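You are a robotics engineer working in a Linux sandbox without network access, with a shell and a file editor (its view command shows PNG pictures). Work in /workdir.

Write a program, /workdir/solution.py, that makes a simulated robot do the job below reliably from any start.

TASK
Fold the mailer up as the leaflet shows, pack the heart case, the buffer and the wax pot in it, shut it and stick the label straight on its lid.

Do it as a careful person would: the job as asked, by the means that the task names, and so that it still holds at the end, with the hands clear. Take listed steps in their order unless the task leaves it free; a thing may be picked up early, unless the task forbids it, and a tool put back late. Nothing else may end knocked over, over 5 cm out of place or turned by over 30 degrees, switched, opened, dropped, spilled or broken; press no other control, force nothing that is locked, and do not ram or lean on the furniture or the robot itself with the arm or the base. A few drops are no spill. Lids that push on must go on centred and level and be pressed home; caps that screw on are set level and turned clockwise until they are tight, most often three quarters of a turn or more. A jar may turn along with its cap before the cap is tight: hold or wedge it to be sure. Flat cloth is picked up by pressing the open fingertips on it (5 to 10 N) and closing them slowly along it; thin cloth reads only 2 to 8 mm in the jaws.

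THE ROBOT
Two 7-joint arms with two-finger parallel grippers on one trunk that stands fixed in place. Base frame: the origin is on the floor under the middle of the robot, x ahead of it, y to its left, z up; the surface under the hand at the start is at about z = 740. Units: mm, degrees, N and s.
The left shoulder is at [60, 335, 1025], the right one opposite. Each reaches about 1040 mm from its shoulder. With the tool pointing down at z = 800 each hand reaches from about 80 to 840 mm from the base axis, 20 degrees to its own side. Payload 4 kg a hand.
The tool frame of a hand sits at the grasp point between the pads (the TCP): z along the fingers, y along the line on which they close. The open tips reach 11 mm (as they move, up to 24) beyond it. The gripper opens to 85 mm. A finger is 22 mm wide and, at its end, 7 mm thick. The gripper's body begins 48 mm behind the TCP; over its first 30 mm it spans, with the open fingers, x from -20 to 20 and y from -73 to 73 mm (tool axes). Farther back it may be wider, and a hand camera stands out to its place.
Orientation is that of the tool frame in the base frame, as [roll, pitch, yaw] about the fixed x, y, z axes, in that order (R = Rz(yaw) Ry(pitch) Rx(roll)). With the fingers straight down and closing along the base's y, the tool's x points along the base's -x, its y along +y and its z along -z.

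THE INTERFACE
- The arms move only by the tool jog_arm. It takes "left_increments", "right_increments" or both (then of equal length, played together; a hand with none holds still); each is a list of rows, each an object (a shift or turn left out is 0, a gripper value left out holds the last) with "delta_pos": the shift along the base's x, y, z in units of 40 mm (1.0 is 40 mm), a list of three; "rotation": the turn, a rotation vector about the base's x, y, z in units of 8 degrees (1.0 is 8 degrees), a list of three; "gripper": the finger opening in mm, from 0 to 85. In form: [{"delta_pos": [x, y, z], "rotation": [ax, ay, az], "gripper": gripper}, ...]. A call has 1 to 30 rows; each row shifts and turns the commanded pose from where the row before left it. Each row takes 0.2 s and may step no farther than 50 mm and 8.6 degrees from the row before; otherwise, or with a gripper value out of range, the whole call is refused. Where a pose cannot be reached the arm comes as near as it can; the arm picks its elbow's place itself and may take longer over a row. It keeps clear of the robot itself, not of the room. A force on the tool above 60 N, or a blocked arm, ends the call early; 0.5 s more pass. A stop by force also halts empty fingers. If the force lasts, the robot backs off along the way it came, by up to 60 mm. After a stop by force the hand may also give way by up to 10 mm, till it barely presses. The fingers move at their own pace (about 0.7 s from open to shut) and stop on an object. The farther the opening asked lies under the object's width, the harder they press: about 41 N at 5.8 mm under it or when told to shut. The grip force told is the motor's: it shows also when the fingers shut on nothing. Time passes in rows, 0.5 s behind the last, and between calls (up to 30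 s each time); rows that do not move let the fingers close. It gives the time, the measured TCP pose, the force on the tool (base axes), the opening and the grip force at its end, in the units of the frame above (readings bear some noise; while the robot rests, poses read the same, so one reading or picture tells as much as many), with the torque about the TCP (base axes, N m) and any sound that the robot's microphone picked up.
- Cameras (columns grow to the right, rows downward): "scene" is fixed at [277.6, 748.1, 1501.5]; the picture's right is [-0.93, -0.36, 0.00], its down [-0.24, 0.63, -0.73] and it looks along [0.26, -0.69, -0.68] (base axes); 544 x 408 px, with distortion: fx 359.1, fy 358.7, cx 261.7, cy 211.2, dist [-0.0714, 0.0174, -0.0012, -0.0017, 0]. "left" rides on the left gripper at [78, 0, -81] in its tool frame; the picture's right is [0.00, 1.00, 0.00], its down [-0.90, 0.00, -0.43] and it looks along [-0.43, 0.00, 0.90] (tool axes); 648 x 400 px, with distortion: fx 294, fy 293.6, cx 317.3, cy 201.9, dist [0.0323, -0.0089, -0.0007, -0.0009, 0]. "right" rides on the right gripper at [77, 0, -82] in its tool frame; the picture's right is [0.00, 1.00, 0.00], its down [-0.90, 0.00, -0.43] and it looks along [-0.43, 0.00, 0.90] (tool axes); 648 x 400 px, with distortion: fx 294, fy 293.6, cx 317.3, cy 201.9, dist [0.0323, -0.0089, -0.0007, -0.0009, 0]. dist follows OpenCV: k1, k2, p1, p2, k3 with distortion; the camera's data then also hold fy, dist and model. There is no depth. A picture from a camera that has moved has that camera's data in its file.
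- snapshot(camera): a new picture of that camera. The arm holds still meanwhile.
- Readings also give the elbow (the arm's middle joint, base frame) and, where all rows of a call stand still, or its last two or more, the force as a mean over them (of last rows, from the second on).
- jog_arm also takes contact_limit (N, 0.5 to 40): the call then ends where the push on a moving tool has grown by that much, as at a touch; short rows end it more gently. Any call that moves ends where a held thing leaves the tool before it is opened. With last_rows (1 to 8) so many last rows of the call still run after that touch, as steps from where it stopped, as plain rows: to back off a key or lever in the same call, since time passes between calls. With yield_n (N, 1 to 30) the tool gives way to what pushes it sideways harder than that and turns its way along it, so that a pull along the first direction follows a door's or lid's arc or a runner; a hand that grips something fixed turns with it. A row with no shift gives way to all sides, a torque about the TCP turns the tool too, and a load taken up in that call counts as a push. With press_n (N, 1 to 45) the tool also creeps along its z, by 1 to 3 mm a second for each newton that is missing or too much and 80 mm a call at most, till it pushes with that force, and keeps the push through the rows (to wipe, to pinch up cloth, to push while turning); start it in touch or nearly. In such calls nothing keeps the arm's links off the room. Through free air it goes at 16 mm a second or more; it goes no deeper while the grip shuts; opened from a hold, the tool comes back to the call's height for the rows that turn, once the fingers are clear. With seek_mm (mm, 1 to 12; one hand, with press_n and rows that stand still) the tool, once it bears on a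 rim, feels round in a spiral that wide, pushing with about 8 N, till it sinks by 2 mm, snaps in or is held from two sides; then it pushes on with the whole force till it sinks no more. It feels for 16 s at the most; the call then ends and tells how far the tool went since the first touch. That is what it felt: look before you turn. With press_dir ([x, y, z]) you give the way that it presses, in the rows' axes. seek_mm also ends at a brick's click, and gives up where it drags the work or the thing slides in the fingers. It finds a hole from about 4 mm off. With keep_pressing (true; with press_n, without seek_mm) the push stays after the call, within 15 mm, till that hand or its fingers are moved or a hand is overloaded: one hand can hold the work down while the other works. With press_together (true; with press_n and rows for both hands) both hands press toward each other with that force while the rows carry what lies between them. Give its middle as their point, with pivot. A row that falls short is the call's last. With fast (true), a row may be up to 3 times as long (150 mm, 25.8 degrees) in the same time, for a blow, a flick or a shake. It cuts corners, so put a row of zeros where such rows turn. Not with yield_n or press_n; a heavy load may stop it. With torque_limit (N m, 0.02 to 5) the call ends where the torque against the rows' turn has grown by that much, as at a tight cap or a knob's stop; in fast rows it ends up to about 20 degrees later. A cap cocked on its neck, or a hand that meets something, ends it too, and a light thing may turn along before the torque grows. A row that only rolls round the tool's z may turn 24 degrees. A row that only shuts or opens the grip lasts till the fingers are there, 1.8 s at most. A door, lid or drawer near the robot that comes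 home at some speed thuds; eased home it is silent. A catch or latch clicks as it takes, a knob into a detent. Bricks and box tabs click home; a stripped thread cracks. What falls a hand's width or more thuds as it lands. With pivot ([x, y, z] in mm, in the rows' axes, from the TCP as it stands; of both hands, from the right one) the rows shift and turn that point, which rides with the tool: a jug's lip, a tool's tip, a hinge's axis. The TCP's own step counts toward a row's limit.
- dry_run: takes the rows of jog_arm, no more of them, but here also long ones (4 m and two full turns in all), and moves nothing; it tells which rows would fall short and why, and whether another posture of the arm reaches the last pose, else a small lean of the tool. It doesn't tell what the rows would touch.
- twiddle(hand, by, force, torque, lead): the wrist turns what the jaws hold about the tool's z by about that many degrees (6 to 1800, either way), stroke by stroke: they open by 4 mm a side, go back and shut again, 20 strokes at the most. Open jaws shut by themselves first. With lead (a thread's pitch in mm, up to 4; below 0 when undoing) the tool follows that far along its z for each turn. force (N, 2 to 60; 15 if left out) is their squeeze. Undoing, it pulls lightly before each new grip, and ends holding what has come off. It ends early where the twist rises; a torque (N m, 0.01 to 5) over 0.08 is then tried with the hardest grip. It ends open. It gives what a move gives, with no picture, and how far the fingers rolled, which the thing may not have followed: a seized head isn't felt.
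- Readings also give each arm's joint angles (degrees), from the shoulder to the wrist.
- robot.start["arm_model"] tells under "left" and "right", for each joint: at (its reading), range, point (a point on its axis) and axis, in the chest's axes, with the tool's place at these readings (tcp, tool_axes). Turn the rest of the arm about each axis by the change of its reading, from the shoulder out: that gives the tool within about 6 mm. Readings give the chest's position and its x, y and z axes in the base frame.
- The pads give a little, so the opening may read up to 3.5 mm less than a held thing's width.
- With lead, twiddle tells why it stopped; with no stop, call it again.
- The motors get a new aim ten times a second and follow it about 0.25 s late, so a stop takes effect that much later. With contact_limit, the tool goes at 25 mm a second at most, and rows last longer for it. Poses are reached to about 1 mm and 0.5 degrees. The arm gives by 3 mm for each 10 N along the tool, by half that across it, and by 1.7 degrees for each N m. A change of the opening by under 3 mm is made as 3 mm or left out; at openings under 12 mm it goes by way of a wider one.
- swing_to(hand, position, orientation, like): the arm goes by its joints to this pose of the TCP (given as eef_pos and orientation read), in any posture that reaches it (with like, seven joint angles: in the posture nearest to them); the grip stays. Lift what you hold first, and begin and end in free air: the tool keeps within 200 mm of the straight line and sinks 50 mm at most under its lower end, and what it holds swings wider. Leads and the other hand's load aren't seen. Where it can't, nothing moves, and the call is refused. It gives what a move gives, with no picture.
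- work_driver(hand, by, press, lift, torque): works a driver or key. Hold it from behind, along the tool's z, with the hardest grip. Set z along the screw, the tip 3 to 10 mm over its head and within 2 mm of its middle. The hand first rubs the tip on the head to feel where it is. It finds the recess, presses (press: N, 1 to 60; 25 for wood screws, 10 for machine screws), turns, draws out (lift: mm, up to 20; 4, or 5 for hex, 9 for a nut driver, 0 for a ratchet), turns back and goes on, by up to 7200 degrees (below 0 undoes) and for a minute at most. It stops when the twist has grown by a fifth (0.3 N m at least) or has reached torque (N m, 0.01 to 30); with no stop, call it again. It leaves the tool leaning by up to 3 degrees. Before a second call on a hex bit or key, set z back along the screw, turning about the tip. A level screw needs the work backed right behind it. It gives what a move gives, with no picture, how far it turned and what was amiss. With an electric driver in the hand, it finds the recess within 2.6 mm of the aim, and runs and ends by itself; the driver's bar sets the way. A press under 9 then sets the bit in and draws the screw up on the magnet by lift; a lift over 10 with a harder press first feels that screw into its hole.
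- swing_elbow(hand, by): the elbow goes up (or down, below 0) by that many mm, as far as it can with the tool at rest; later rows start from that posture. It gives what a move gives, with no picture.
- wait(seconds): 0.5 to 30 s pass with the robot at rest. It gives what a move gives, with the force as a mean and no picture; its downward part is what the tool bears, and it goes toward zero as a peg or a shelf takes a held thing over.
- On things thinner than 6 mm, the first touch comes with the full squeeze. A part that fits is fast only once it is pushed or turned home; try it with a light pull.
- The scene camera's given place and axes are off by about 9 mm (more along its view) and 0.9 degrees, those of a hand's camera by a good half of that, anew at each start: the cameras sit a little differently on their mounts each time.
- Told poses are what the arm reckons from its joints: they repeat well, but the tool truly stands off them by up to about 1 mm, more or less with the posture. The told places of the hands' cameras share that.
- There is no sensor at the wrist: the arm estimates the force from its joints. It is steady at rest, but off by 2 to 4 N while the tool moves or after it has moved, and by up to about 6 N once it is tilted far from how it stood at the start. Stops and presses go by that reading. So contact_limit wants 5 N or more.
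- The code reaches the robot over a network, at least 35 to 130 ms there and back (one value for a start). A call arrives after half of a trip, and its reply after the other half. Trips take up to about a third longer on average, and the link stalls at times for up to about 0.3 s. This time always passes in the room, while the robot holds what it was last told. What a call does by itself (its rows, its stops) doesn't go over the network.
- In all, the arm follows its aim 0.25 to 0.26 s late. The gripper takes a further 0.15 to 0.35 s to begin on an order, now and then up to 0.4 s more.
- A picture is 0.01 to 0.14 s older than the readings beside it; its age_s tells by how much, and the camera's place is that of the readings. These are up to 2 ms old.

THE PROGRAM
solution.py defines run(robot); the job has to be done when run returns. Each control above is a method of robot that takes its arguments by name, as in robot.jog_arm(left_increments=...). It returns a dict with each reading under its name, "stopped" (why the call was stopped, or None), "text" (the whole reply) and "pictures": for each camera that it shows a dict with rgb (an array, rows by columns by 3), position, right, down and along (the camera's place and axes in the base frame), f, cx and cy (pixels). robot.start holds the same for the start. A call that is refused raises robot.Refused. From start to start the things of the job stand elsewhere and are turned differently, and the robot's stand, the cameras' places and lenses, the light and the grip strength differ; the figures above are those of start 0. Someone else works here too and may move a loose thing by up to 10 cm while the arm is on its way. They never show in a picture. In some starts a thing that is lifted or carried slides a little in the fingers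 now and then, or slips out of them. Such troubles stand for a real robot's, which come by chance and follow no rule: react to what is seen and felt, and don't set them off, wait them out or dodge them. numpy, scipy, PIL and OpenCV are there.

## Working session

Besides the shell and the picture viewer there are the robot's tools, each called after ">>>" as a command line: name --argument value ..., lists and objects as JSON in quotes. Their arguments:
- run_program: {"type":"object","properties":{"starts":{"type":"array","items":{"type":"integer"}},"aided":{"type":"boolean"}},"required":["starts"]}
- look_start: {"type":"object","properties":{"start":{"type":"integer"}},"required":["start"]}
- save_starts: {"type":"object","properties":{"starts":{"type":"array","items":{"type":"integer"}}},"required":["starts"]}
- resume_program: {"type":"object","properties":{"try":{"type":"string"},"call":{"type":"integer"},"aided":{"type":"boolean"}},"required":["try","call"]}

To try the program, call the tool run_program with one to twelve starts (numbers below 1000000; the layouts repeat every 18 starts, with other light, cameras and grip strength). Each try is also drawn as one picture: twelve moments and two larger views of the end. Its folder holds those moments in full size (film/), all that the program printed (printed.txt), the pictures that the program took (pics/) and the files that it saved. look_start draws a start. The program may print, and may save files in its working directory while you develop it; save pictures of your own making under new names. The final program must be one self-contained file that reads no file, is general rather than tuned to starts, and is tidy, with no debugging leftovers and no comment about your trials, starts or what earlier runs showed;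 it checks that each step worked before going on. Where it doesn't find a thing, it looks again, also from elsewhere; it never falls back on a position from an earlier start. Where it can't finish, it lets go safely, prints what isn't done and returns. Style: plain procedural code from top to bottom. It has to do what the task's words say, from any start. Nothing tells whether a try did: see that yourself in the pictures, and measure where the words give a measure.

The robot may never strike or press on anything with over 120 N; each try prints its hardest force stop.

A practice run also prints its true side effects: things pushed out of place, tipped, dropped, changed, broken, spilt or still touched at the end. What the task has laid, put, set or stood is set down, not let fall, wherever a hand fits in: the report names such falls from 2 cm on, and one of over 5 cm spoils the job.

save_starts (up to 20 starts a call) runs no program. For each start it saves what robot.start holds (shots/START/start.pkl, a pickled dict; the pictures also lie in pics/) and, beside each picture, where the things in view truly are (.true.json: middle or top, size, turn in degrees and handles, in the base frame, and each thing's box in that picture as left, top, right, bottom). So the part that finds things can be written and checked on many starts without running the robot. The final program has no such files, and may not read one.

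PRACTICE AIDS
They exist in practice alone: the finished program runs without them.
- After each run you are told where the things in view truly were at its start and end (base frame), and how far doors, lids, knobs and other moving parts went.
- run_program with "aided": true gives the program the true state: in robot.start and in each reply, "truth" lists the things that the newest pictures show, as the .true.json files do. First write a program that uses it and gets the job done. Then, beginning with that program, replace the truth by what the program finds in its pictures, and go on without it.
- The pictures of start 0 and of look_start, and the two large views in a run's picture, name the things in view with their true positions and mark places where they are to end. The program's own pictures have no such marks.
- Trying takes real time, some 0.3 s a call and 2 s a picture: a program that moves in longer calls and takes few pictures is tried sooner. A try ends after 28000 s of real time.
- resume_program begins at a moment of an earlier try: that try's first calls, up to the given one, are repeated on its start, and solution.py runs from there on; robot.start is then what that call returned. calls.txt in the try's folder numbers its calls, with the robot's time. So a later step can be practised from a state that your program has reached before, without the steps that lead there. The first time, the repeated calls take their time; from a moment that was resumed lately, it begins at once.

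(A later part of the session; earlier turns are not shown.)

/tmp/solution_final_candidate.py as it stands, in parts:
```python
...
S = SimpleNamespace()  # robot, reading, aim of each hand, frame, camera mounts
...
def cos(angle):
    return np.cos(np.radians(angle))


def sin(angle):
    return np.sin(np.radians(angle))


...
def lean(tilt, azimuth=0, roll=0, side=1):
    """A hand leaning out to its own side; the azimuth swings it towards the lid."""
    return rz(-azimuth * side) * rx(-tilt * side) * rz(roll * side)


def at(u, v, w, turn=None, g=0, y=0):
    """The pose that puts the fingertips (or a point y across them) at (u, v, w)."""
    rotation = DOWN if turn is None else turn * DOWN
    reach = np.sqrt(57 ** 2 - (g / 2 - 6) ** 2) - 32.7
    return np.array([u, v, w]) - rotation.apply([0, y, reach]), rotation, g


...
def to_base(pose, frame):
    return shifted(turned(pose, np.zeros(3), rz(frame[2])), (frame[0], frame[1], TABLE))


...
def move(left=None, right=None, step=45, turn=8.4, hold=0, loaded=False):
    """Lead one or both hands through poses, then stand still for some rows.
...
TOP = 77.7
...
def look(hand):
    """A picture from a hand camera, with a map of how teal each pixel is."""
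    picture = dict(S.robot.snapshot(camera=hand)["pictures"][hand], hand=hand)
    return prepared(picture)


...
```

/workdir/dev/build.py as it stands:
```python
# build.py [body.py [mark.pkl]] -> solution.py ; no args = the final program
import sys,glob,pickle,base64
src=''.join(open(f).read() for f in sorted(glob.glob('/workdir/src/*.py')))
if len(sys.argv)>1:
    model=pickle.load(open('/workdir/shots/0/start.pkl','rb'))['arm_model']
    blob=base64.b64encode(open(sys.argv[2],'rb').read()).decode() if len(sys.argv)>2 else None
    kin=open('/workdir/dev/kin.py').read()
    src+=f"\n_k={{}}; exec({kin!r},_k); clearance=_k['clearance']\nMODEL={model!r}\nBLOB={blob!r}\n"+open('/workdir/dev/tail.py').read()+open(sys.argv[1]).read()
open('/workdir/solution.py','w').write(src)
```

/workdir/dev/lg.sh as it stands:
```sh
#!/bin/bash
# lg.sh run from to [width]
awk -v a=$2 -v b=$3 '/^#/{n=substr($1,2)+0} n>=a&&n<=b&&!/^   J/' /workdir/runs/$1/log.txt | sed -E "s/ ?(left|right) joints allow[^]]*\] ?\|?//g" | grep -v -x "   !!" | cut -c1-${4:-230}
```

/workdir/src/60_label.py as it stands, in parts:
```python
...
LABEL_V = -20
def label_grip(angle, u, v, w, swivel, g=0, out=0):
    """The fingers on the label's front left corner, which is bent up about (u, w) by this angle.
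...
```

>>> run_program --starts '[117,118,119,120,121,122,123,124,125]' --aided true

```text
start 117: the program ran to its end; ended at 525 s after 252 calls; force stops 0; side effects: none; picture: runs/092_start117/film.png
truly, at the start (base frame, mm): mailer middle [501.0, -23.0, 741.0], turned -101.0 degrees; heart case middle [708.0, 351.0, 748.0], turned -68.0 degrees; mailer inside top [505.0, -24.0, 743.0], turned -101.0 degrees; buffer middle [448.0, 313.0, 748.0], turned 167.0 degrees; wax pot middle [599.0, 272.0, 748.0], turned -38.0 degrees; label middle [613.0, -332.0, 815.0], turned -104.0 degrees; mailer right outer wall middle [475.0, -157.0, 741.0], turned to -0.0 degrees (shut 90.0, open 0.0); mailer right front ear middle [385.0, -124.0, 741.0], turned to -0.0 degrees (shut 90.0, open 0.0); mailer front wall middle [407.0, -5.0, 741.0], turned to -0.0 degrees (shut 90.0, open 0.0); mailer right wall top middle [468.0, -197.0, 741.0], turned to 0.0 degrees (shut 90.0, open 0.0); mailer left inner wall middle [542.0, 190.0, 741.0], turned to 0.0 degrees (shut 90.0, open 0.0); mailer right back ear middle [572.0, -160.0, 741.0], turned to 0.0 degrees (shut 90.0, open 0.0); mailer back wall middle [596.0, -41.0, 741.0], turned to -0.0 degrees (shut 90.0, open 0.0); mailer right inner wall middle [460.0, -236.0, 741.0], turned to 0.0 degrees (shut 90.0, open 0.0); mailer left wall top middle [535.0, 150.0, 741.0], turned to 0.0 degrees (shut 90.0, open 0.0); mailer left front ear middle [431.0, 114.0, 741.0], turned to -0.0 degrees (shut 90.0, open 0.0)
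truly, at the end (base frame, mm): mailer middle [459.0, 6.0, 741.0], turned -94.0 degrees; label middle [456.0, -16.0, 816.0], turned -94.0 degrees; mailer lid middle [459.0, 6.0, 814.0], turned to 91.5 degrees (shut 90.0, open 0.0); mailer right wall top middle [452.0, -89.0, 816.0], turned to 90.9 degrees (shut 90.0, open 0.0); mailer left wall top middle [465.0, 101.0, 816.0], turned to 91.9 degrees (shut 90.0, open 0.0); mailer right lid wing middle [455.0, -76.0, 787.0], turned to 99.7 degrees (shut 90.0, open 0.0); mailer left lid wing middle [466.0, 88.0, 787.0], turned to 99.9 degrees (shut 90.0, open 0.0); mailer right inner wall middle [453.0, -85.0, 779.0], turned to 88.6 degrees (shut 90.0, open 0.0); mailer left outer wall middle [465.0, 104.0, 779.0], turned to 89.6 degrees (shut 90.0, open 0.0); mailer front wall middle [399.0, 10.0, 779.0], turned to 89.4 degrees (shut 90.0, open 0.0); mailer right front ear middle [420.0, -87.0, 778.0], turned to 89.5 degrees (shut 90.0, open 0.0); mailer tuck flap middle [402.0, 10.0, 778.0], turned to 88.2 degrees (shut 90.0, open 0.0); mailer right outer wall middle [452.0, -92.0, 779.0], turned to 89.6 degrees (shut 90.0, open 0.0); mailer left inner wall middle [464.0, 97.0, 779.0], turned to 87.5 degrees (shut 90.0, open 0.0); mailer left back ear middle [496.0, 99.0, 777.0], turned to 89.5 degrees (shut 90.0, open 0.0); mailer back wall middle [517.0, 2.0, 779.0], turned to 90.8 degrees (shut 90.0, open 0.0)
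truly, parts that move: mailer right outer wall turns from 90 (shut) to 0 (open) degrees: -0 at the start, -0 to 90.4 on the way, 89.6 at the end; mailer right front ear turns from 90 (shut) to 0 (open) degrees: -0 at the start, -35.5 to 155.8 on the way, 89.5 at the end; mailer front wall turns from 90 (shut) to 0 (open) degrees: -0 at the start, -0 to 148.9 on the way, 89.4 at the end; mailer right wall top turns from 90 (shut) to 0 (open) degrees: 0 at the start, -0.3 to 93.3 on the way, 90.9 at the end; mailer left inner wall turns from 90 (shut) to 0 (open) degrees: 0 at the start, 0 to 110.9 on the way, 87.5 at the end; mailer right back ear turns from 90 (shut) to 0 (open) degrees: 0 at the start, -1.1 to 156.4 on the way, 89.5 at the end; mailer back wall turns from 90 (shut) to 0 (open) degrees: -0 at the start, -0.2 to 91 on the way, 90.8 at the end; mailer right inner wall turns from 90 (shut) to 0 (open) degrees: 0 at the start, -0.3 to 111 on the way, 88.6 at the end
The mailer is folded, packed, shut and labelled.

start 118: the program ran to its end; ended at 465 s after 226 calls; force stops 0; side effects: none; picture: runs/092_start118/film.png
truly, at the start (base frame, mm): mailer middle [537.0, -95.0, 741.0], turned -98.0 degrees; heart case middle [672.0, 281.0, 748.0], turned -176.0 degrees; mailer inside top [541.0, -96.0, 743.0], turned -98.0 degrees; buffer middle [710.0, 83.0, 748.0], turned -168.0 degrees; wax pot middle [555.0, 263.0, 748.0], turned 35.0 degrees; label middle [731.0, -433.0, 815.0], turned -106.0 degrees; mailer right wall top middle [512.0, -270.0, 741.0], turned to 0.0 degrees (shut 90.0, open 0.0); mailer right outer wall middle [518.0, -230.0, 741.0], turned to -0.0 degrees (shut 90.0, open 0.0); mailer right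 inner wall middle [507.0, -310.0, 741.0], turned to 0.0 degrees (shut 90.0, open 0.0); mailer right front ear middle [426.0, -202.0, 741.0], turned to -0.0 degrees (shut 90.0, open 0.0); mailer right back ear middle [614.0, -229.0, 741.0], turned to 0.0 degrees (shut 90.0, open 0.0); mailer left inner wall middle [567.0, 120.0, 741.0], turned to 0.0 degrees (shut 90.0, open 0.0); mailer front wall middle [441.0, -82.0, 741.0], turned to -0.0 degrees (shut 90.0, open 0.0); mailer left wall top middle [561.0, 80.0, 741.0], turned to 0.0 degrees (shut 90.0, open 0.0); mailer back wall middle [632.0, -109.0, 741.0], turned to -0.0 degrees (shut 90.0, open 0.0); mailer left outer wall middle [556.0, 40.0, 741.0], turned to -0.0 degrees (shut 90.0, open 0.0)
truly, at the end (base frame, mm): label middle [486.0, -65.0, 816.0], turned -85.0 degrees; mailer lid middle [487.0, -49.0, 814.0], turned to 91.5 degrees (shut 90.0, open 0.0); mailer left wall top middle [479.0, 46.0, 816.0], turned to 91.7 degrees (shut 90.0, open 0.0); mailer right wall top middle [494.0, -144.0, 816.0], turned to 92.8 degrees (shut 90.0, open 0.0); mailer right lid wing middle [494.0, -131.0, 787.0], turned to 99.8 degrees (shut 90.0, open 0.0); mailer front wall middle [427.0, -53.0, 779.0], turned to 89.4 degrees (shut 90.0, open 0.0); mailer tuck flap middle [430.0, -53.0, 778.0], turned to 88.2 degrees (shut 90.0, open 0.0); mailer left lid wing middle [481.0, 35.0, 786.0], turned to 97.4 degrees (shut 90.0, open 0.0); mailer left outer wall middle [478.0, 49.0, 779.0], turned to 89.6 degrees (shut 90.0, open 0.0); mailer left inner wall middle [479.0, 42.0, 779.0], turned to 87.8 degrees (shut 90.0, open 0.0); mailer left back ear middle [510.0, 49.0, 777.0], turned to 89.5 degrees (shut 90.0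, open 0.0); mailer right inner wall middle [493.0, -140.0, 779.0], turned to 86.7 degrees (shut 90.0, open 0.0); mailer right front ear middle [461.0, -146.0, 778.0], turned to 89.5 degrees (shut 90.0, open 0.0); mailer right outer wall middle [494.0, -147.0, 779.0], turned to 89.7 degrees (shut 90.0, open 0.0); mailer back wall middle [544.0, -44.0, 779.0], turned to 90.8 degrees (shut 90.0, open 0.0)
truly, parts that move: mailer right wall top turns from 90 (shut) to 0 (open) degrees: 0 at the start, -0.2 to 94.1 on the way, 92.8 at the end; mailer right outer wall turns from 90 (shut) to 0 (open) degrees: -0 at the start, -0 to 90.4 on the way, 89.7 at the end; mailer right inner wall turns from 90 (shut) to 0 (open) degrees: 0 at the start, 0 to 113.8 on the way, 86.7 at the end; mailer right front ear turns from 90 (shut) to 0 (open) degrees: -0 at the start, -36.7 to 156.3 on the way, 89.5 at the end; mailer right back ear turns from 90 (shut) to 0 (open) degrees: 0 at the start, -0.6 to 159.2 on the way, 89.5 at the end; mailer left inner wall turns from 90 (shut) to 0 (open) degrees: 0 at the start, 0 to 101.6 on the way, 87.8 at the end; mailer front wall turns from 90 (shut) to 0 (open) degrees: -0 at the start, -0 to 149.2 on the way, 89.4 at the end; mailer left wall top turns from 90 (shut) to 0 (open) degrees: 0 at the start, 0 to 99.1 on the way, 91.7 at the end
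The mailer is folded, packed, shut and labelled.

start 119: the program ran to its end; ended at 462 s after 234 calls; force stops 0; side effects: none; picture: runs/092_start119/film.png
truly, at the start (base frame, mm): mailer middle [575.0, 140.0, 741.0], turned -86.0 degrees; heart case middle [709.0, 449.0, 748.0], turned -174.0 degrees; mailer inside top [579.0, 140.0, 743.0], turned -86.0 degrees; buffer middle [457.0, 309.0, 748.0], turned -162.0 degrees; wax pot middle [548.0, 467.0, 748.0], turned 55.0 degrees; label middle [782.0, -227.0, 815.0], turned -116.0 degrees; mailer right front ear middle [489.0, 12.0, 741.0], turned to -0.0 degrees (shut 90.0, open 0.0); mailer left inner wall middle [559.0, 356.0, 741.0], turned to 0.0 degrees (shut 90.0, open 0.0); mailer left wall top middle [562.0, 316.0, 741.0], turned to 0.0 degrees (shut 90.0, open 0.0); mailer front wall middle [479.0, 133.0, 741.0], turned to -0.0 degrees (shut 90.0, open 0.0); mailer left front ear middle [471.0, 254.0, 741.0], turned to -0.0 degrees (shut 90.0, open 0.0); mailer left outer wall middle [565.0, 275.0, 741.0], turned to -0.0 degrees (shut 90.0, open 0.0); mailer right outer wall middle [585.0, 4.0, 741.0], turned to -0.0 degrees (shut 90.0, open 0.0); mailer right wall top middle [588.0, -37.0, 741.0], turned to 0.0 degrees (shut 90.0, open 0.0); mailer right inner wall middle [591.0, -77.0, 741.0], turned to 0.0 degrees (shut 90.0, open 0.0); mailer left back ear middle [661.0, 268.0, 741.0], turned to 0.0 degrees (shut 90.0, open 0.0)
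truly, at the end (base frame, mm): mailer middle [524.0, 122.0, 741.0], turned -82.0 degrees; label middle [524.0, 102.0, 816.0], turned -82.0 degrees; mailer right wall top middle [537.0, 28.0, 816.0], turned to 92.6 degrees (shut 90.0, open 0.0); mailer left wall top middle [510.0, 216.0, 816.0], turned to 91.4 degrees (shut 90.0, open 0.0); mailer lid middle [524.0, 122.0, 814.0], turned to 91.5 degrees (shut 90.0, open 0.0); mailer right lid wing middle [537.0, 41.0, 787.0], turned to 99.7 degrees (shut 90.0, open 0.0); mailer right front ear middle [505.0, 23.0, 778.0], turned to 89.5 degrees (shut 90.0, open 0.0); mailer front wall middle [465.0, 114.0, 779.0], turned to 89.4 degrees (shut 90.0, open 0.0); mailer tuck flap middle [468.0, 114.0, 778.0], turned to 88.2 degrees (shut 90.0, open 0.0); mailer right inner wall middle [537.0, 32.0, 779.0], turned to 86.8 degrees (shut 90.0, open 0.0); mailer right outer wall middle [538.0, 25.0, 779.0], turned to 89.7 degrees (shut 90.0, open 0.0); mailer left lid wing middle [514.0, 204.0, 787.0], turned to 99.7 degrees (shut 90.0, open 0.0); mailer left outer wall middle [510.0, 220.0, 779.0], turned to 89.6 degrees (shut 90.0, open 0.0); mailer left inner wall middle [511.0, 213.0, 779.0], turned to 88.0 degrees (shut 90.0, open 0.0); mailer left back ear middle [542.0, 221.0, 777.0], turned to 89.5 degrees (shut 90.0, open 0.0); mailer back wall middle [582.0, 130.0, 779.0], turned to 90.8 degrees (shut 90.0, open 0.0)
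truly, parts that move: mailer right front ear turns from 90 (shut) to 0 (open) degrees: -0 at the start, -37.6 to 155.7 on the way, 89.5 at the end; mailer left inner wall turns from 90 (shut) to 0 (open) degrees: 0 at the start, 0 to 110.4 on the way, 88 at the end; mailer left wall top turns from 90 (shut) to 0 (open) degrees: 0 at the start, 0 to 98.7 on the way, 91.4 at the end; mailer front wall turns from 90 (shut) to 0 (open) degrees: -0 at the start, -0 to 149.4 on the way, 89.4 at the end; mailer left front ear turns from 90 (shut) to 0 (open) degrees: -0 at the start, -37.6 to 158.4 on the way, 89.5 at the end; mailer left outer wall turns from 90 (shut) to 0 (open) degrees: -0 at the start, -0 to 90.3 on the way, 89.6 at the end; mailer right outer wall turns from 90 (shut) to 0 (open) degrees: -0 at the start, -0.3 to 90.4 on the way, 89.7 at the end; mailer right wall top turns from 90 (shut) to 0 (open) degrees: 0 at the start, -0.2 to 94.5 on the way, 92.6 at the end
The mailer is folded, packed, shut and labelled.

start 120: the program ran to its end; ended at 469 s after 221 calls; force stops 0; side effects: none; picture: runs/092_start120/film.png
truly, at the start (base frame, mm): mailer middle [462.0, 100.0, 741.0], turned -115.0 degrees; heart case middle [490.0, 559.0, 748.0], turned 96.0 degrees; mailer inside top [466.0, 98.0, 743.0], turned -115.0 degrees; buffer middle [626.0, 394.0, 748.0], turned -102.0 degrees; wax pot middle [709.0, 294.0, 748.0], turned -2.0 degrees; label middle [567.0, -284.0, 815.0], turned -74.0 degrees; mailer left inner wall middle [554.0, 296.0, 741.0], turned to 0.0 degrees (shut 90.0, open 0.0); mailer right back ear middle [497.0, -51.0, 741.0], turned to 0.0 degrees (shut 90.0, open 0.0); mailer left wall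 top middle [537.0, 260.0, 741.0], turned to 0.0 degrees (shut 90.0, open 0.0); mailer right outer wall middle [405.0, -24.0, 741.0], turned to -0.0 degrees (shut 90.0, open 0.0); mailer right wall top middle [387.0, -61.0, 741.0], turned to 0.0 degrees (shut 90.0, open 0.0); mailer right inner wall middle [370.0, -97.0, 741.0], turned to 0.0 degrees (shut 90.0, open 0.0); mailer left front ear middle [427.0, 250.0, 741.0], turned to -0.0 degrees (shut 90.0, open 0.0); mailer left outer wall middle [520.0, 223.0, 741.0], turned to -0.0 degrees (shut 90.0, open 0.0); mailer right lid wing middle [587.0, -85.0, 741.0], turned to 0.0 degrees (shut 90.0, open 0.0); mailer back wall middle [550.0, 59.0, 741.0], turned to -0.0 degrees (shut 90.0, open 0.0)
truly, at the end (base frame, mm): mailer middle [426.0, 109.0, 741.0], turned -90.0 degrees; label middle [425.0, 89.0, 816.0], turned -91.0 degrees; mailer right wall top middle [426.0, 13.0, 816.0], turned to 92.1 degrees (shut 90.0, open 0.0); mailer lid middle [426.0, 109.0, 814.0], turned to 91.5 degrees (shut 90.0, open 0.0); mailer left wall top middle [426.0, 204.0, 816.0], turned to 93.0 degrees (shut 90.0, open 0.0); mailer right lid wing middle [428.0, 26.0, 787.0], turned to 99.8 degrees (shut 90.0, open 0.0); mailer right inner wall middle [426.0, 17.0, 779.0], turned to 87.3 degrees (shut 90.0, open 0.0); mailer right front ear middle [393.0, 14.0, 778.0], turned to 89.5 degrees (shut 90.0, open 0.0); mailer right outer wall middle [426.0, 10.0, 779.0], turned to 89.6 degrees (shut 90.0, open 0.0); mailer front wall middle [367.0, 109.0, 779.0], turned to 89.4 degrees (shut 90.0, open 0.0); mailer tuck flap middle [370.0, 109.0, 778.0], turned to 88.2 degrees (shut 90.0, open 0.0); mailer left lid wing middle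 [428.0, 191.0, 787.0], turned to 99.7 degrees (shut 90.0, open 0.0); mailer left outer wall middle [426.0, 207.0, 779.0], turned to 89.7 degrees (shut 90.0, open 0.0); mailer left back ear middle [458.0, 204.0, 777.0], turned to 89.5 degrees (shut 90.0, open 0.0); mailer left inner wall middle [426.0, 200.0, 779.0], turned to 86.4 degrees (shut 90.0, open 0.0); mailer back wall middle [484.0, 108.0, 779.0], turned to 90.8 degrees (shut 90.0, open 0.0)
truly, parts that move: mailer left inner wall turns from 90 (shut) to 0 (open) degrees: 0 at the start, 0 to 102.1 on the way, 86.4 at the end; mailer right back ear turns from 90 (shut) to 0 (open) degrees: 0 at the start, -1.5 to 157.4 on the way, 89.5 at the end; mailer left wall top turns from 90 (shut) to 0 (open) degrees: 0 at the start, 0 to 99.6 on the way, 93 at the end; mailer right outer wall turns from 90 (shut) to 0 (open) degrees: -0 at the start, -0 to 90.4 on the way, 89.6 at the end; mailer right wall top turns from 90 (shut) to 0 (open) degrees: 0 at the start, 0 to 94.2 on the way, 92.1 at the end; mailer right inner wall turns from 90 (shut) to 0 (open) degrees: 0 at the start, 0 to 112.5 on the way, 87.3 at the end; mailer left front ear turns from 90 (shut) to 0 (open) degrees: -0 at the start, -28 to 156.5 on the way, 89.5 at the end; mailer left outer wall turns from 90 (shut) to 0 (open) degrees: -0 at the start, -0 to 90.3 on the way, 89.7 at the end
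The mailer is folded, packed, shut and labelled.

start 121: the program ran to its end; ended at 471 s after 227 calls; force stops 0; side effects: none; picture: runs/092_start121/film.png
truly, at the start (base frame, mm): mailer middle [501.0, 104.0, 741.0], turned -103.0 degrees; heart case middle [423.0, 348.0, 748.0], turned 77.0 degrees; mailer inside top [504.0, 103.0, 743.0], turned -103.0 degrees; buffer middle [671.0, 303.0, 748.0], turned 166.0 degrees; wax pot middle [589.0, 429.0, 748.0], turned -111.0 degrees; label middle [558.0, -302.0, 815.0], turned -62.0 degrees; mailer left inner wall middle [548.0, 316.0, 741.0], turned to 0.0 degrees (shut 90.0, open 0.0); mailer right wall top middle [462.0, -69.0, 741.0], turned to 0.0 degrees (shut 90.0, open 0.0); mailer right inner wall middle [453.0, -108.0, 741.0], turned to 0.0 degrees (shut 90.0, open 0.0); mailer right outer wall middle [471.0, -29.0, 741.0], turned to -0.0 degrees (shut 90.0, open 0.0); mailer left wall top middle [539.0, 276.0, 741.0], turned to 0.0 degrees (shut 90.0, open 0.0); mailer left front ear middle [434.0, 243.0, 741.0], turned to -0.0 degrees (shut 90.0, open 0.0); mailer right front ear middle [381.0, 6.0, 741.0], turned to -0.0 degrees (shut 90.0, open 0.0); mailer right back ear middle [567.0, -36.0, 741.0], turned to 0.0 degrees (shut 90.0, open 0.0); mailer left outer wall middle [530.0, 236.0, 741.0], turned to -0.0 degrees (shut 90.0, open 0.0); label feeder middle [591.0, -284.0, 777.0], turned -62.0 degrees
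truly, at the end (base frame, mm): mailer middle [454.0, 107.0, 742.0], turned -93.0 degrees; label middle [452.0, 89.0, 816.0], turned -94.0 degrees; mailer right wall top middle [448.0, 12.0, 816.0], turned to 90.7 degrees (shut 90.0, open 0.0); mailer lid middle [454.0, 107.0, 814.0], turned to 91.5 degrees (shut 90.0, open 0.0); mailer left wall top middle [459.0, 202.0, 816.0], turned to 94.9 degrees (shut 90.0, open 0.0); mailer right lid wing middle [451.0, 25.0, 787.0], turned to 99.7 degrees (shut 90.0, open 0.0); mailer right inner wall middle [448.0, 16.0, 779.0], turned to 88.7 degrees (shut 90.0, open 0.0); mailer right front ear middle [415.0, 14.0, 778.0], turned to 89.5 degrees (shut 90.0, open 0.0); mailer right outer wall middle [448.0, 9.0, 779.0], turned to 89.6 degrees (shut 90.0, open 0.0); mailer left lid wing middle [461.0, 190.0, 787.0], turned to 98.7 degrees (shut 90.0, open 0.0); mailer left outer wall middle [460.0, 205.0, 779.0], turned to 89.7 degrees (shut 90.0, open 0.0); mailer front wall middle [394.0, 111.0, 779.0], turned to 89.4 degrees (shut 90.0, open 0.0); mailer tuck flap middle [398.0, 110.0, 778.0], turned to 88.2 degrees (shut 90.0, open 0.0); mailer left back ear middle [491.0, 200.0, 777.0], turned to 89.5 degrees (shut 90.0, open 0.0); mailer left inner wall middle [459.0, 198.0, 779.0], turned to 85.0 degrees (shut 90.0, open 0.0); mailer back wall middle [512.0, 104.0, 779.0], turned to 90.8 degrees (shut 90.0, open 0.0)
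truly, parts that move: mailer left inner wall turns from 90 (shut) to 0 (open) degrees: 0 at the start, 0 to 108 on the way, 85 at the end; mailer right wall top turns from 90 (shut) to 0 (open) degrees: 0 at the start, -0.1 to 98.1 on the way, 90.7 at the end; mailer right inner wall turns from 90 (shut) to 0 (open) degrees: 0 at the start, 0 to 110.5 on the way, 88.7 at the end; mailer right outer wall turns from 90 (shut) to 0 (open) degrees: -0 at the start, -0 to 90.4 on the way, 89.6 at the end; mailer left wall top turns from 90 (shut) to 0 (open) degrees: 0 at the start, 0 to 98.5 on the way, 94.9 at the end; mailer left front ear turns from 90 (shut) to 0 (open) degrees: -0 at the start, -43.1 to 155.5 on the way, 89.5 at the end; mailer right front ear turns from 90 (shut) to 0 (open) degrees: -0 at the start, -43.1 to 155.9 on the way, 89.5 at the end; mailer right back ear turns from 90 (shut) to 0 (open) degrees: 0 at the start, -1.2 to 157.3 on the way, 89.5 at the end
The mailer is folded, packed, shut and labelled.

start 122: the program ran to its end; ended at 465 s after 242 calls; force stops 0; side effects: none; picture: runs/092_start122/film.png
truly, at the start (base frame, mm): mailer middle [467.0, 4.0, 741.0], turned -124.0 degrees; heart case middle [407.0, 350.0, 748.0], turned -125.0 degrees; mailer inside top [470.0, 2.0, 743.0], turned -124.0 degrees; buffer middle [324.0, 171.0, 748.0], turned -177.0 degrees; wax pot middle [527.0, 344.0, 748.0], turned 81.0 degrees; label middle [370.0, -426.0, 815.0], turned -90.0 degrees; mailer back wall middle [548.0, -49.0, 741.0], turned to -0.0 degrees (shut 90.0, open 0.0); mailer right back ear middle [479.0, -150.0, 741.0], turned to 0.0 degrees (shut 90.0, open 0.0); mailer lid middle [627.0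, -102.0, 741.0], turned to -0.0 degrees (shut 90.0, open 0.0); mailer right lid wing middle [563.0, -197.0, 741.0], turned to 0.0 degrees (shut 90.0, open 0.0); brass hook middle [577.0, 565.0, 774.0], turned -90.0 degrees; mailer right outer wall middle [392.0, -109.0, 741.0], turned to -0.0 degrees (shut 90.0, open 0.0); mailer left inner wall middle [587.0, 185.0, 741.0], turned to 0.0 degrees (shut 90.0, open 0.0); mailer left back ear middle [613.0, 53.0, 741.0], turned to 0.0 degrees (shut 90.0, open 0.0); brass upright middle [595.0, 620.0, 847.0], turned -90.0 degrees; mailer left lid wing middle [690.0, -6.0, 741.0], turned to 0.0 degrees (shut 90.0, open 0.0)
truly, at the end (base frame, mm): mailer middle [449.0, 110.0, 741.0], turned -86.0 degrees; label middle [442.0, 86.0, 816.0], turned -52.0 degrees; mailer right wall top middle [456.0, 15.0, 817.0], turned to 90.2 degrees (shut 90.0, open 0.0); mailer left wall top middle [442.0, 205.0, 816.0], turned to 93.5 degrees (shut 90.0, open 0.0); mailer lid middle [450.0, 110.0, 814.0], turned to 91.5 degrees (shut 90.0, open 0.0); mailer right lid wing middle [457.0, 28.0, 787.0], turned to 99.7 degrees (shut 90.0, open 0.0); mailer right front ear middle [423.0, 12.0, 778.0], turned to 89.5 degrees (shut 90.0, open 0.0); mailer right inner wall middle [456.0, 19.0, 780.0], turned to 89.2 degrees (shut 90.0, open 0.0); mailer right outer wall middle [456.0, 11.0, 779.0], turned to 89.6 degrees (shut 90.0, open 0.0); mailer front wall middle [390.0, 105.0, 779.0], turned to 89.4 degrees (shut 90.0, open 0.0); mailer tuck flap middle [393.0, 106.0, 778.0], turned to 88.2 degrees (shut 90.0, open 0.0); mailer left lid wing middle [445.0, 192.0, 787.0], turned to 99.7 degrees (shut 90.0, open 0.0); mailer left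 outer wall middle [442.0, 208.0, 779.0], turned to 89.7 degrees (shut 90.0, open 0.0); mailer left inner wall middle [443.0, 201.0, 779.0], turned to 85.9 degrees (shut 90.0, open 0.0); mailer left back ear middle [474.0, 207.0, 777.0], turned to 89.5 degrees (shut 90.0, open 0.0); mailer back wall middle [507.0, 114.0, 779.0], turned to 90.8 degrees (shut 90.0, open 0.0)
truly, parts that move: mailer back wall turns from 90 (shut) to 0 (open) degrees: -0 at the start, -0 to 91 on the way, 90.8 at the end; mailer right back ear turns from 90 (shut) to 0 (open) degrees: 0 at the start, -1.1 to 157.7 on the way, 89.5 at the end; mailer lid turns from 90 (shut) to 0 (open) degrees: -0 at the start, -2.8 to 91.5 on the way, 91.5 at the end; mailer right lid wing turns from 90 (shut) to 0 (open) degrees: 0 at the start, -0.2 to 172 on the way, 99.7 at the end; mailer right outer wall turns from 90 (shut) to 0 (open) degrees: -0 at the start, -0 to 90.4 on the way, 89.6 at the end; mailer left inner wall turns from 90 (shut) to 0 (open) degrees: 0 at the start, 0 to 109.7 on the way, 85.9 at the end; mailer left back ear turns from 90 (shut) to 0 (open) degrees: 0 at the start, -0.1 to 156 on the way, 89.5 at the end; mailer left lid wing turns from 90 (shut) to 0 (open) degrees: 0 at the start, -0.3 to 172 on the way, 99.7 at the end
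Stopped, because the label has not come to lie straight on its place. Not done: label it.

start 123: the program ran to its end; ended at 445 s after 229 calls; force stops 0; side effects: none; picture: runs/092_start123/film.png
truly, at the start (base frame, mm): mailer middle [562.0, -40.0, 741.0], turned -89.0 degrees; heart case middle [664.0, 262.0, 748.0], turned 109.0 degrees; mailer inside top [566.0, -40.0, 743.0], turned -89.0 degrees; buffer middle [498.0, 335.0, 748.0], turned 53.0 degrees; wax pot middle [674.0, 163.0, 748.0], turned 108.0 degrees; label middle [736.0, -352.0, 815.0], turned -81.0 degrees; mailer right front ear middle [468.0, -163.0, 741.0], turned to -0.0 degrees (shut 90.0, open 0.0); mailer right wall top middle [564.0, -217.0, 741.0], turned to 0.0 degrees (shut 90.0, open 0.0); mailer right inner wall middle [565.0, -257.0, 741.0], turned to 0.0 degrees (shut 90.0, open 0.0); mailer right outer wall middle [564.0, -176.0, 741.0], turned to -0.0 degrees (shut 90.0, open 0.0); mailer right back ear middle [659.0, -160.0, 741.0], turned to -0.0 degrees (shut 90.0, open 0.0); mailer front wall middle [465.0, -42.0, 741.0], turned to 0.0 degrees (shut 90.0, open 0.0); mailer left inner wall middle [558.0, 177.0, 742.0], turned to 0.0 degrees (shut 90.0, open 0.0); mailer left wall top middle [559.0, 137.0, 741.0], turned to 0.0 degrees (shut 90.0, open 0.0); mailer left front ear middle [465.0, 80.0, 742.0], turned to -0.0 degrees (shut 90.0, open 0.0); mailer left outer wall middle [560.0, 96.0, 741.0], turned to -0.0 degrees (shut 90.0, open 0.0)
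truly, at the end (base frame, mm): label middle [513.0, -40.0, 816.0], turned -87.0 degrees; mailer lid middle [513.0, -25.0, 814.0], turned to 91.5 degrees (shut 90.0, open 0.0); mailer left wall top middle [510.0, 70.0, 816.0], turned to 92.9 degrees (shut 90.0, open 0.0); mailer right wall top middle [515.0, -120.0, 816.0], turned to 93.9 degrees (shut 90.0, open 0.0); mailer right lid wing middle [517.0, -107.0, 787.0], turned to 99.8 degrees (shut 90.0, open 0.0); mailer front wall middle [453.0, -27.0, 779.0], turned to 89.4 degrees (shut 90.0, open 0.0); mailer tuck flap middle [456.0, -27.0, 778.0], turned to 88.2 degrees (shut 90.0, open 0.0); mailer left lid wing middle [512.0, 59.0, 786.0], turned to 96.4 degrees (shut 90.0, open 0.0); mailer left outer wall middle [510.0, 73.0, 779.0], turned to 89.7 degrees (shut 90.0, open 0.0); mailer right front ear middle [482.0, -121.0, 778.0], turned to 89.5 degrees (shut 90.0, open 0.0); mailer right inner wall middle [515.0, -116.0, 779.0], turned to 85.5 degrees (shut 90.0, open 0.0); mailer left back ear middle [542.0, 71.0, 777.0], turned to 89.5 degrees (shut 90.0, open 0.0); mailer left inner wall middle [510.0, 66.0, 779.0], turned to 86.5 degrees (shut 90.0, open 0.0); mailer right outer wall middle [515.0, -124.0, 779.0], turned to 89.7 degrees (shut 90.0, open 0.0); mailer back wall middle [571.0, -23.0, 779.0], turned to 90.8 degrees (shut 90.0, open 0.0); label feeder middle [773.0, -347.0, 777.0], turned -81.0 degrees
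truly, parts that move: mailer right front ear turns from 90 (shut) to 0 (open) degrees: -0 at the start, -44.4 to 155.9 on the way, 89.5 at the end; mailer right wall top turns from 90 (shut) to 0 (open) degrees: 0 at the start, -0.2 to 94.8 on the way, 93.9 at the end; mailer right inner wall turns from 90 (shut) to 0 (open) degrees: 0 at the start, 0 to 110.4 on the way, 85.5 at the end; mailer right outer wall turns from 90 (shut) to 0 (open) degrees: -0 at the start, -0 to 90.4 on the way, 89.7 at the end; mailer right back ear turns from 90 (shut) to 0 (open) degrees: -0 at the start, -0.8 to 155.7 on the way, 89.5 at the end; mailer front wall turns from 90 (shut) to 0 (open) degrees: 0 at the start, 0 to 151.1 on the way, 89.4 at the end; mailer left inner wall turns from 90 (shut) to 0 (open) degrees: 0 at the start, 0 to 110.3 on the way, 86.5 at the end; mailer left wall top turns from 90 (shut) to 0 (open) degrees: 0 at the start, 0 to 99.2 on the way, 92.9 at the end
The mailer is folded, packed, shut and labelled.

start 124: the program ran to its end; ended at 466 s after 236 calls; force stops 0; side effects: none; picture: runs/092_start124/film.png
truly, at the start (base frame, mm): mailer middle [539.0, -30.0, 741.0], turned -73.0 degrees; heart case middle [522.0, 350.0, 748.0], turned -141.0 degrees; mailer inside top [542.0, -29.0, 743.0], turned -73.0 degrees; buffer middle [605.0, 214.0, 748.0], turned 3.0 degrees; wax pot middle [664.0, 337.0, 748.0], turned -120.0 degrees; label middle [701.0, -362.0, 815.0], turned -79.0 degrees; mailer right front ear middle [482.0, -174.0, 741.0], turned to -0.0 degrees (shut 90.0, open 0.0); mailer left inner wall middle [476.0, 177.0, 741.0], turned to 0.0 degrees (shut 90.0, open 0.0); mailer right outer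 wall middle [578.0, -161.0, 741.0], turned to -0.0 degrees (shut 90.0, open 0.0); mailer right wall top middle [589.0, -200.0, 741.0], turned to 0.0 degrees (shut 90.0, open 0.0); mailer right inner wall middle [601.0, -238.0, 741.0], turned to 0.0 degrees (shut 90.0, open 0.0); mailer left wall top middle [488.0, 139.0, 741.0], turned to 0.0 degrees (shut 90.0, open 0.0); mailer front wall middle [446.0, -58.0, 741.0], turned to -0.0 degrees (shut 90.0, open 0.0); mailer left outer wall middle [500.0, 100.0, 741.0], turned to -0.0 degrees (shut 90.0, open 0.0); mailer right back ear middle [665.0, -119.0, 741.0], turned to 0.0 degrees (shut 90.0, open 0.0); mailer left back ear middle [595.0, 113.0, 741.0], turned to 0.0 degrees (shut 90.0, open 0.0)
truly, at the end (base frame, mm): label middle [520.0, 0.0, 816.0], turned -85.0 degrees; mailer left wall top middle [512.0, 113.0, 817.0], turned to 90.0 degrees (shut 90.0, open 0.0); mailer lid middle [520.0, 18.0, 814.0], turned to 91.5 degrees (shut 90.0, open 0.0); mailer right wall top middle [527.0, -77.0, 816.0], turned to 91.9 degrees (shut 90.0, open 0.0); mailer right lid wing middle [528.0, -64.0, 787.0], turned to 99.7 degrees (shut 90.0, open 0.0); mailer front wall middle [460.0, 13.0, 779.0], turned to 89.4 degrees (shut 90.0, open 0.0); mailer tuck flap middle [464.0, 13.0, 778.0], turned to 88.2 degrees (shut 90.0, open 0.0); mailer left lid wing middle [515.0, 100.0, 787.0], turned to 99.8 degrees (shut 90.0, open 0.0); mailer right front ear middle [494.0, -80.0, 778.0], turned to 89.5 degrees (shut 90.0, open 0.0); mailer left outer wall middle [512.0, 116.0, 779.0], turned to 89.6 degrees (shut 90.0, open 0.0); mailer right inner wall middle [527.0, -73.0, 779.0], turned to 87.6 degrees (shut 90.0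, open 0.0); mailer left inner wall middle [512.0, 109.0, 780.0], turned to 89.5 degrees (shut 90.0, open 0.0); mailer left back ear middle [544.0, 115.0, 777.0], turned to 89.5 degrees (shut 90.0, open 0.0); mailer right outer wall middle [527.0, -80.0, 779.0], turned to 89.6 degrees (shut 90.0, open 0.0); mailer back wall middle [578.0, 22.0, 779.0], turned to 90.8 degrees (shut 90.0, open 0.0); brass hook middle [677.0, 515.0, 774.0], turned -90.0 degrees
truly, parts that move: mailer right front ear turns from 90 (shut) to 0 (open) degrees: -0 at the start, -44.6 to 155.1 on the way, 89.5 at the end; mailer left inner wall turns from 90 (shut) to 0 (open) degrees: 0 at the start, 0 to 109.9 on the way, 89.5 at the end; mailer right outer wall turns from 90 (shut) to 0 (open) degrees: -0 at the start, -0 to 90.4 on the way, 89.6 at the end; mailer right wall top turns from 90 (shut) to 0 (open) degrees: 0 at the start, -0.2 to 97.6 on the way, 91.9 at the end; mailer right inner wall turns from 90 (shut) to 0 (open) degrees: 0 at the start, 0 to 110.5 on the way, 87.6 at the end; mailer left wall top turns from 90 (shut) to 0 (open) degrees: 0 at the start, 0 to 98.7 on the way, 90 at the end; mailer front wall turns from 90 (shut) to 0 (open) degrees: -0 at the start, -0 to 151.2 on the way, 89.4 at the end; mailer left outer wall turns from 90 (shut) to 0 (open) degrees: -0 at the start, -0 to 90.3 on the way, 89.6 at the end
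The mailer is folded, packed, shut and labelled.

start 125: the program ran to its end; ended at 480 s after 229 calls; force stops 0; side effects: none; picture: runs/092_start125/film.png
truly, at the start (base frame, mm): mailer middle [481.0, 145.0, 741.0], turned -110.0 degrees; heart case middle [584.0, 468.0, 748.0], turned 149.0 degrees; mailer inside top [485.0, 144.0, 743.0], turned -110.0 degrees; buffer middle [711.0, 368.0, 748.0], turned 37.0 degrees; wax pot middle [467.0, 424.0, 748.0], turned -141.0 degrees; label middle [668.0, -149.0, 815.0], turned -114.0 degrees; mailer left inner wall middle [554.0, 350.0, 741.0], turned to 0.0 degrees (shut 90.0, open 0.0); mailer left wall top middle [540.0, 312.0, 741.0], turned to 0.0 degrees (shut 90.0, open 0.0); mailer left front ear middle [432.0, 292.0, 741.0], turned to -0.0 degrees (shut 90.0, open 0.0); mailer left outer wall middle [527.0, 274.0, 741.0], turned to -0.0 degrees (shut 90.0, open 0.0); mailer right wall top middle [422.0, -21.0, 741.0], turned to 0.0 degrees (shut 90.0, open 0.0); mailer right inner wall middle [408.0, -59.0, 741.0], turned to 0.0 degrees (shut 90.0, open 0.0); mailer right outer wall middle [436.0, 17.0, 741.0], turned to -0.0 degrees (shut 90.0, open 0.0); mailer right front ear middle [351.0, 63.0, 741.0], turned to -0.0 degrees (shut 90.0, open 0.0); mailer right back ear middle [530.0, -1.0, 741.0], turned to 0.0 degrees (shut 90.0, open 0.0); mailer left back ear middle [611.0, 228.0, 741.0], turned to 0.0 degrees (shut 90.0, open 0.0)
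truly, at the end (base frame, mm): mailer middle [448.0, 147.0, 741.0], turned -86.0 degrees; label middle [448.0, 128.0, 816.0], turned -85.0 degrees; mailer right wall top middle [454.0, 52.0, 816.0], turned to 93.1 degrees (shut 90.0, open 0.0); mailer lid middle [449.0, 147.0, 814.0], turned to 91.5 degrees (shut 90.0, open 0.0); mailer left wall top middle [442.0, 242.0, 816.0], turned to 93.8 degrees (shut 90.0, open 0.0); mailer right lid wing middle [456.0, 65.0, 787.0], turned to 99.6 degrees (shut 90.0, open 0.0); mailer right front ear middle [422.0, 50.0, 778.0], turned to 89.5 degrees (shut 90.0, open 0.0); mailer right inner wall middle [454.0, 56.0, 779.0], turned to 86.4 degrees (shut 90.0, open 0.0); mailer right outer wall middle [455.0, 48.0, 779.0], turned to 89.7 degrees (shut 90.0, open 0.0); mailer front wall middle [389.0, 143.0, 779.0], turned to 89.4 degrees (shut 90.0, open 0.0); mailer tuck flap middle [392.0, 143.0, 778.0], turned to 88.2 degrees (shut 90.0, open 0.0); mailer left lid wing middle [445.0, 230.0, 786.0], turned to 96.8 degrees (shut 90.0, open 0.0); mailer left outer wall middle [442.0, 245.0, 779.0], turned to 89.7 degrees (shut 90.0, open 0.0); mailer left inner wall middle [442.0, 238.0, 779.0], turned to 85.7 degrees (shut 90.0, open 0.0); mailer left back ear middle [474.0, 244.0, 777.0], turned to 89.5 degrees (shut 90.0, open 0.0); mailer back wall middle [507.0, 151.0, 779.0], turned to 90.8 degrees (shut 90.0, open 0.0)
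truly, parts that move: mailer left inner wall turns from 90 (shut) to 0 (open) degrees: 0 at the start, 0 to 110.6 on the way, 85.7 at the end; mailer left wall top turns from 90 (shut) to 0 (open) degrees: 0 at the start, 0 to 99.5 on the way, 93.8 at the end; mailer left front ear turns from 90 (shut) to 0 (open) degrees: -0 at the start, -37.2 to 155.5 on the way, 89.5 at the end; mailer left outer wall turns from 90 (shut) to 0 (open) degrees: -0 at the start, -0 to 90.3 on the way, 89.7 at the end; mailer right wall top turns from 90 (shut) to 0 (open) degrees: 0 at the start, -0.1 to 94.1 on the way, 93.1 at the end; mailer right inner wall turns from 90 (shut) to 0 (open) degrees: 0 at the start, 0 to 110.3 on the way, 86.4 at the end; mailer right outer wall turns from 90 (shut) to 0 (open) degrees: -0 at the start, -0 to 90.4 on the way, 89.7 at the end; mailer right front ear turns from 90 (shut) to 0 (open) degrees: -0 at the start, -37.2 to 152.5 on the way, 89.5 at the end
The mailer is folded, packed, shut and labelled.
```

```bash
cd /workdir; python dev/sm.py 092 | cut -c1-420; grep -h "label_slide " runs/092*/log.txt | grep -v MARK | tr -d '\n'; echo; n=$(grep "MARK stick_label" runs/092_start122/log.txt | awk '{print $3}'); dev/lg.sh 092_start122 $n $((n+17)) 190 | sed -E 's/ \|\[[^]]*\][^ ]* / /'; grep MARK runs/092_start122/log.txt | tail -2
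```

```text
092_start117 calls 251 F 14 raise_back_wall#65 gap 23 crease_front_wall#25 {'raise_front_wall': 8, 'take_front_wall': 5, 'double_side_wall': 24, 'latch_side_wall': 8, 'draw_aside': 2, 'draw_off_wall': 3, 'go_to_lookout': 5, 'packed': 2}
     
092_start118 calls 225 F 14 lay_label#212 gap 21 steady_box#145 {'raise_front_wall': 4, 'double_side_wall': 25, 'latch_side_wall': 8, 'draw_aside': 2, 'draw_off_wall': 3, 'packed': 2}
     double_side_wall#86:r1 (left): LEFT
092_start119 calls 233 F 17 lay_label#220 gap 24 steady_box#152 {'raise_front_wall': 4, 'double_side_wall': 24, 'latch_side_wall': 8, 'draw_aside': 2, 'draw_off_wall': 3, 'go_to_lookout': 6, 'packed': 2}
     #11:nofind label; #13:nofind label; #15:nofind label; tuck_in#191:r1 (left): LEFT
092_start120 calls 220 F 16 lay_label#203 gap 19 steady_box#140 {'raise_front_wall': 4, 'double_side_wall': 25, 'latch_side_wall': 9, 'draw_off_wall': 3, 'packed': 2}
     double_side_wall#52:r1 (right): LEFT; latch_side_wall#83:r7 (left): LEFT; #111:nofind buffer
092_start121 calls 226 F 20 lay_label#209 gap 22 steady_box#145 {'raise_front_wall': 4, 'double_side_wall': 25, 'latch_side_wall': 8, 'draw_aside': 2, 'draw_off_wall': 3, 'packed': 2}
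     double_side_wall#85:click, click | r1 (left): LEFT; tuck_in#184:r1 (left): LEFT
092_start122 calls 242 F 16 lay_label#224 gap 19 steady_box#156 {'raise_front_wall': 4, 'double_side_wall': 24, 'latch_side_wall': 8, 'draw_aside': 6, 'draw_off_wall': 3, 'let_go': 4, 'packed': 2}
     tuck_in#195:r1 (left): LEFT
092_start123 calls 228 F 15 lay_label#209 gap 24 crease_front_wall#26 {'raise_front_wall': 4, 'double_side_wall': 27, 'latch_side_wall': 8, 'draw_aside': 2, 'draw_off_wall': 3, 'packed': 2}
     double_side_wall#56:r1 (right): LEFT; double_side_wall#58:r1 (right): LEFT; double_side_wall#60:r1 (right): LEFT; tuck_in#186:r1 (left): LEFT
092_start124 calls 235 F 13 lay_label#216 gap 23 steady_box#155 {'raise_front_wall': 4, 'latch_side_wall': 9, 'pick_up': 12, 'carry': 13, 'stow': 7, 'draw_aside': 2, 'draw_off_wall': 3, 'packed': 2}
     double_side_wall#57:r1 (right): LEFT; double_side_wall#59:r1 (right): LEFT; latch_side_wall#62:click, click | r8 (right): LEFT; carry#136:r7 (left): LEFT
092_start125 calls 228 F 16 lay_label#211 gap 17 steady_box#147 {'raise_front_wall': 4, 'latch_side_wall': 9, 'draw_aside': 2, 'draw_off_wall': 3, 'packed': 2}
     double_side_wall#56:r1 (right): LEFT; latch_side_wall#61:click, click | r7 (right): LEFT; double_side_wall#84:r3 (left): LEFT; tuck_in#186:r1 (left): LEFT
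   label_slide 1.3   label_slide 3.6   label_slide 1.3   label_slide 1.4   label_slide -1.0   label_slide 1.3   label_slide -0.5   label_slide 2.4   label_slide 0.7
#206 pic right lid_is_shut
MARK stick_label16 206
#207 t398 look_closely: R[-115.0,-528.3,203.6] g85.2 F[0,0,1] 
#208 pic right look_closely
   find label [ 369.1 -426.4   -0.4] ([370.0, -426.0, 815.0], -90.0, 0)
   choose_swivel 60
#209 t401 peel_label: R[-187.8,-481.2,91.5] g31.9 F[-3,-7,2] 
#210 t402 peel_label: R[-147.3,-484.7,83.3] g31.9 F[-2,-6,0] 
#211 t404 peel_label: R[-146.5,-484.3,84.8] g0.5 F[0,-7,4]  l[-116,-528,82]-94/0
#212 t406 peel_label: R[-136.1,-485.4,94.8] g0.5 F[1,-3,4]  l[-116,-528,89]-94/0
#213 t410 peel_label: R[-109.4,-488.0,217.8] g0.5 F[1,-6,-1]  l[-96,-528,178]-94/67
#214 pic left refit
   fit [448.2 108.9   4.3] 0.66 (449.0, 109.0, 4.0)
   fit [449.2 109.3   3.8] 0.93 (449.0, 109.0, 4.0)
MARK label_slide17 214
#215 t414 label_slide: L[60.6,121.4,149.6] g85.2 F[1,-1,0] R[9.6,21.6,191.6] g0.5 F[-1,-5,2]  l[26,-18,150]-90/67
#216 pic left label_slide
   label_slide 1.3
#217 t416 lay_label: L[9.7,71.9,91.2] g0.0 F[0,-2,2] R[7.3,21.9,166.7] g0.5 F[1,-5,2]  l[26,-18,126]-90/64
#218 t417 lay_label: L[10.5,74.5,79.2] g0.0 F[3,-5,14] 
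#219 t421 lay_label: R[-31.7,21.3,97.5] g0.5 F[-2,-6,10]  l[-7,-22,104]-81/57
#220 t423 lay_label: L[35.2,12.5,80.4] g0.0 F[0,-3,16] 
#221 t425 lay_label: R[-32.1,18.0,94.2] g12.0 F[0,-5,1]  l[7,-25,97]-71/12
#222 t426 lay_label: R[-37.9,1.9,100.6] g12.0 F[1,-5,0]  l[3,-30,94]-63/15
#223 t428 lay_label: R[-49.3,-28.1,114.2] g12.0 F[0,-6,0]  l[-2,-27,85]-62/8
MARK stick_label16 206
MARK label_slide17 214
```

```bash
cd /workdir; cat dev/t2.py > /tmp/body.py; cat >> /tmp/body.py <<'E'
def rest():
    swivel,slide=60,1.3
    def pose(angle, u, w, g=0, out=0):
        return label_grip(angle, u - 2 - slide * cos(angle), LABEL_V, w + slide * sin(angle), swivel, g, out)
    press = lean(45, -10, 180)
    S.aim={**S.aim,'left':to_base(at(10, 76, 73, press),S.frame),'right':to_base(pose(55,23,150),S.frame)}
    way = [(55, 23, 132), (55, 10, 122), (55, -1, 110), (53, -8, 98), (50, -12, 87), (48, -13.2, 80), (48, -13.2, TOP)]
    for part in (way[:1],way[1:2],way[2:3],way[3:4],way[4:5],way[5:]):
        move(right=[pose(*stage) for stage in part], step=8); look('left')
E
python dev/build.py /tmp/body.py runs/092_start122/mark_label_slide17.pkl
```

```text
(no output)
```

>>> resume_program --try "092_start122" --call 218 --aided true

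```text
start 122: the program ran to its end; ended at 424 s after 12 calls; force stops 0; side effects: pk label is still touched; pk box lid is still touched; pk box left roll is still touched; picture: runs/093_start122/film.png
truly, at the start (base frame, mm): mailer middle [467.0, 4.0, 741.0], turned -124.0 degrees; heart case middle [407.0, 350.0, 748.0], turned -125.0 degrees; mailer inside top [470.0, 2.0, 743.0], turned -124.0 degrees; buffer middle [324.0, 171.0, 748.0], turned -177.0 degrees; wax pot middle [527.0, 344.0, 748.0], turned 81.0 degrees; label middle [370.0, -426.0, 815.0], turned -90.0 degrees; mailer back wall middle [548.0, -49.0, 741.0], turned to -0.0 degrees (shut 90.0, open 0.0); mailer right back ear middle [479.0, -150.0, 741.0], turned to 0.0 degrees (shut 90.0, open 0.0); mailer lid middle [627.0, -102.0, 741.0], turned to -0.0 degrees (shut 90.0, open 0.0); mailer right lid wing middle [563.0, -197.0, 741.0], turned to 0.0 degrees (shut 90.0, open 0.0); brass hook middle [577.0, 565.0, 774.0], turned -90.0 degrees; mailer right outer wall middle [392.0, -109.0, 741.0], turned to -0.0 degrees (shut 90.0, open 0.0); mailer left inner wall middle [587.0, 185.0, 741.0], turned to 0.0 degrees (shut 90.0, open 0.0); mailer left back ear middle [613.0, 53.0, 741.0], turned to 0.0 degrees (shut 90.0, open 0.0); brass upright middle [595.0, 620.0, 847.0], turned -90.0 degrees; mailer left lid wing middle [690.0, -6.0, 741.0], turned to 0.0 degrees (shut 90.0, open 0.0)
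truly, at the end (base frame, mm): label middle [457.0, 91.0, 829.0], turned -80.0 degrees; mailer left wall top middle [442.0, 204.0, 816.0], turned to 93.4 degrees (shut 90.0, open 0.0); mailer lid middle [449.0, 109.0, 814.0], turned to 91.4 degrees (shut 90.0, open 0.0); mailer left lid wing middle [445.0, 191.0, 787.0], turned to 99.8 degrees (shut 90.0, open 0.0); mailer left inner wall middle [443.0, 200.0, 779.0], turned to 86.1 degrees (shut 90.0, open 0.0); mailer left outer wall middle [442.0, 207.0, 779.0], turned to 89.6 degrees (shut 90.0, open 0.0); mailer front wall middle [390.0, 105.0, 779.0], turned to 89.3 degrees (shut 90.0, open 0.0); mailer tuck flap middle [393.0, 105.0, 778.0], turned to 88.3 degrees (shut 90.0, open 0.0); mailer right wall top middle [456.0, 14.0, 817.0], turned to 90.3 degrees (shut 90.0, open 0.0); mailer back wall middle [507.0, 113.0, 779.0], turned to 91.0 degrees (shut 90.0, open 0.0); mailer right inner wall middle [455.0, 17.0, 780.0], turned to 89.2 degrees (shut 90.0, open 0.0); mailer right outer wall middle [456.0, 10.0, 779.0], turned to 89.6 degrees (shut 90.0, open 0.0); oak cross bar middle [515.0, 600.0, 748.0], turned -90.0 degrees; brass upright middle [593.0, 625.0, 847.0], turned -91.0 degrees
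truly, parts that move: mailer back wall turns from 90 (shut) to 0 (open) degrees: -0 at the start, -0 to 91 on the way, 91 at the end; mailer right back ear turns from 90 (shut) to 0 (open) degrees: 0 at the start, -1.1 to 157.7 on the way, 89.5 at the end; mailer lid turns from 90 (shut) to 0 (open) degrees: -0 at the start, -2.8 to 91.4 on the way, 91.4 at the end; mailer right lid wing turns from 90 (shut) to 0 (open) degrees: 0 at the start, -0.2 to 172 on the way, 99.8 at the end; mailer right outer wall turns from 90 (shut) to 0 (open) degrees: -0 at the start, -0 to 90.4 on the way, 89.6 at the end; mailer left inner wall turns from 90 (shut) to 0 (open) degrees: 0 at the start, 0 to 109.7 on the way, 86.1 at the end; mailer left back ear turns from 90 (shut) to 0 (open) degrees: 0 at the start, -0.1 to 156 on the way, 89.5 at the end; mailer left lid wing turns from 90 (shut) to 0 (open) degrees: 0 at the start, -0.3 to 172 on the way, 99.8 at the end
```

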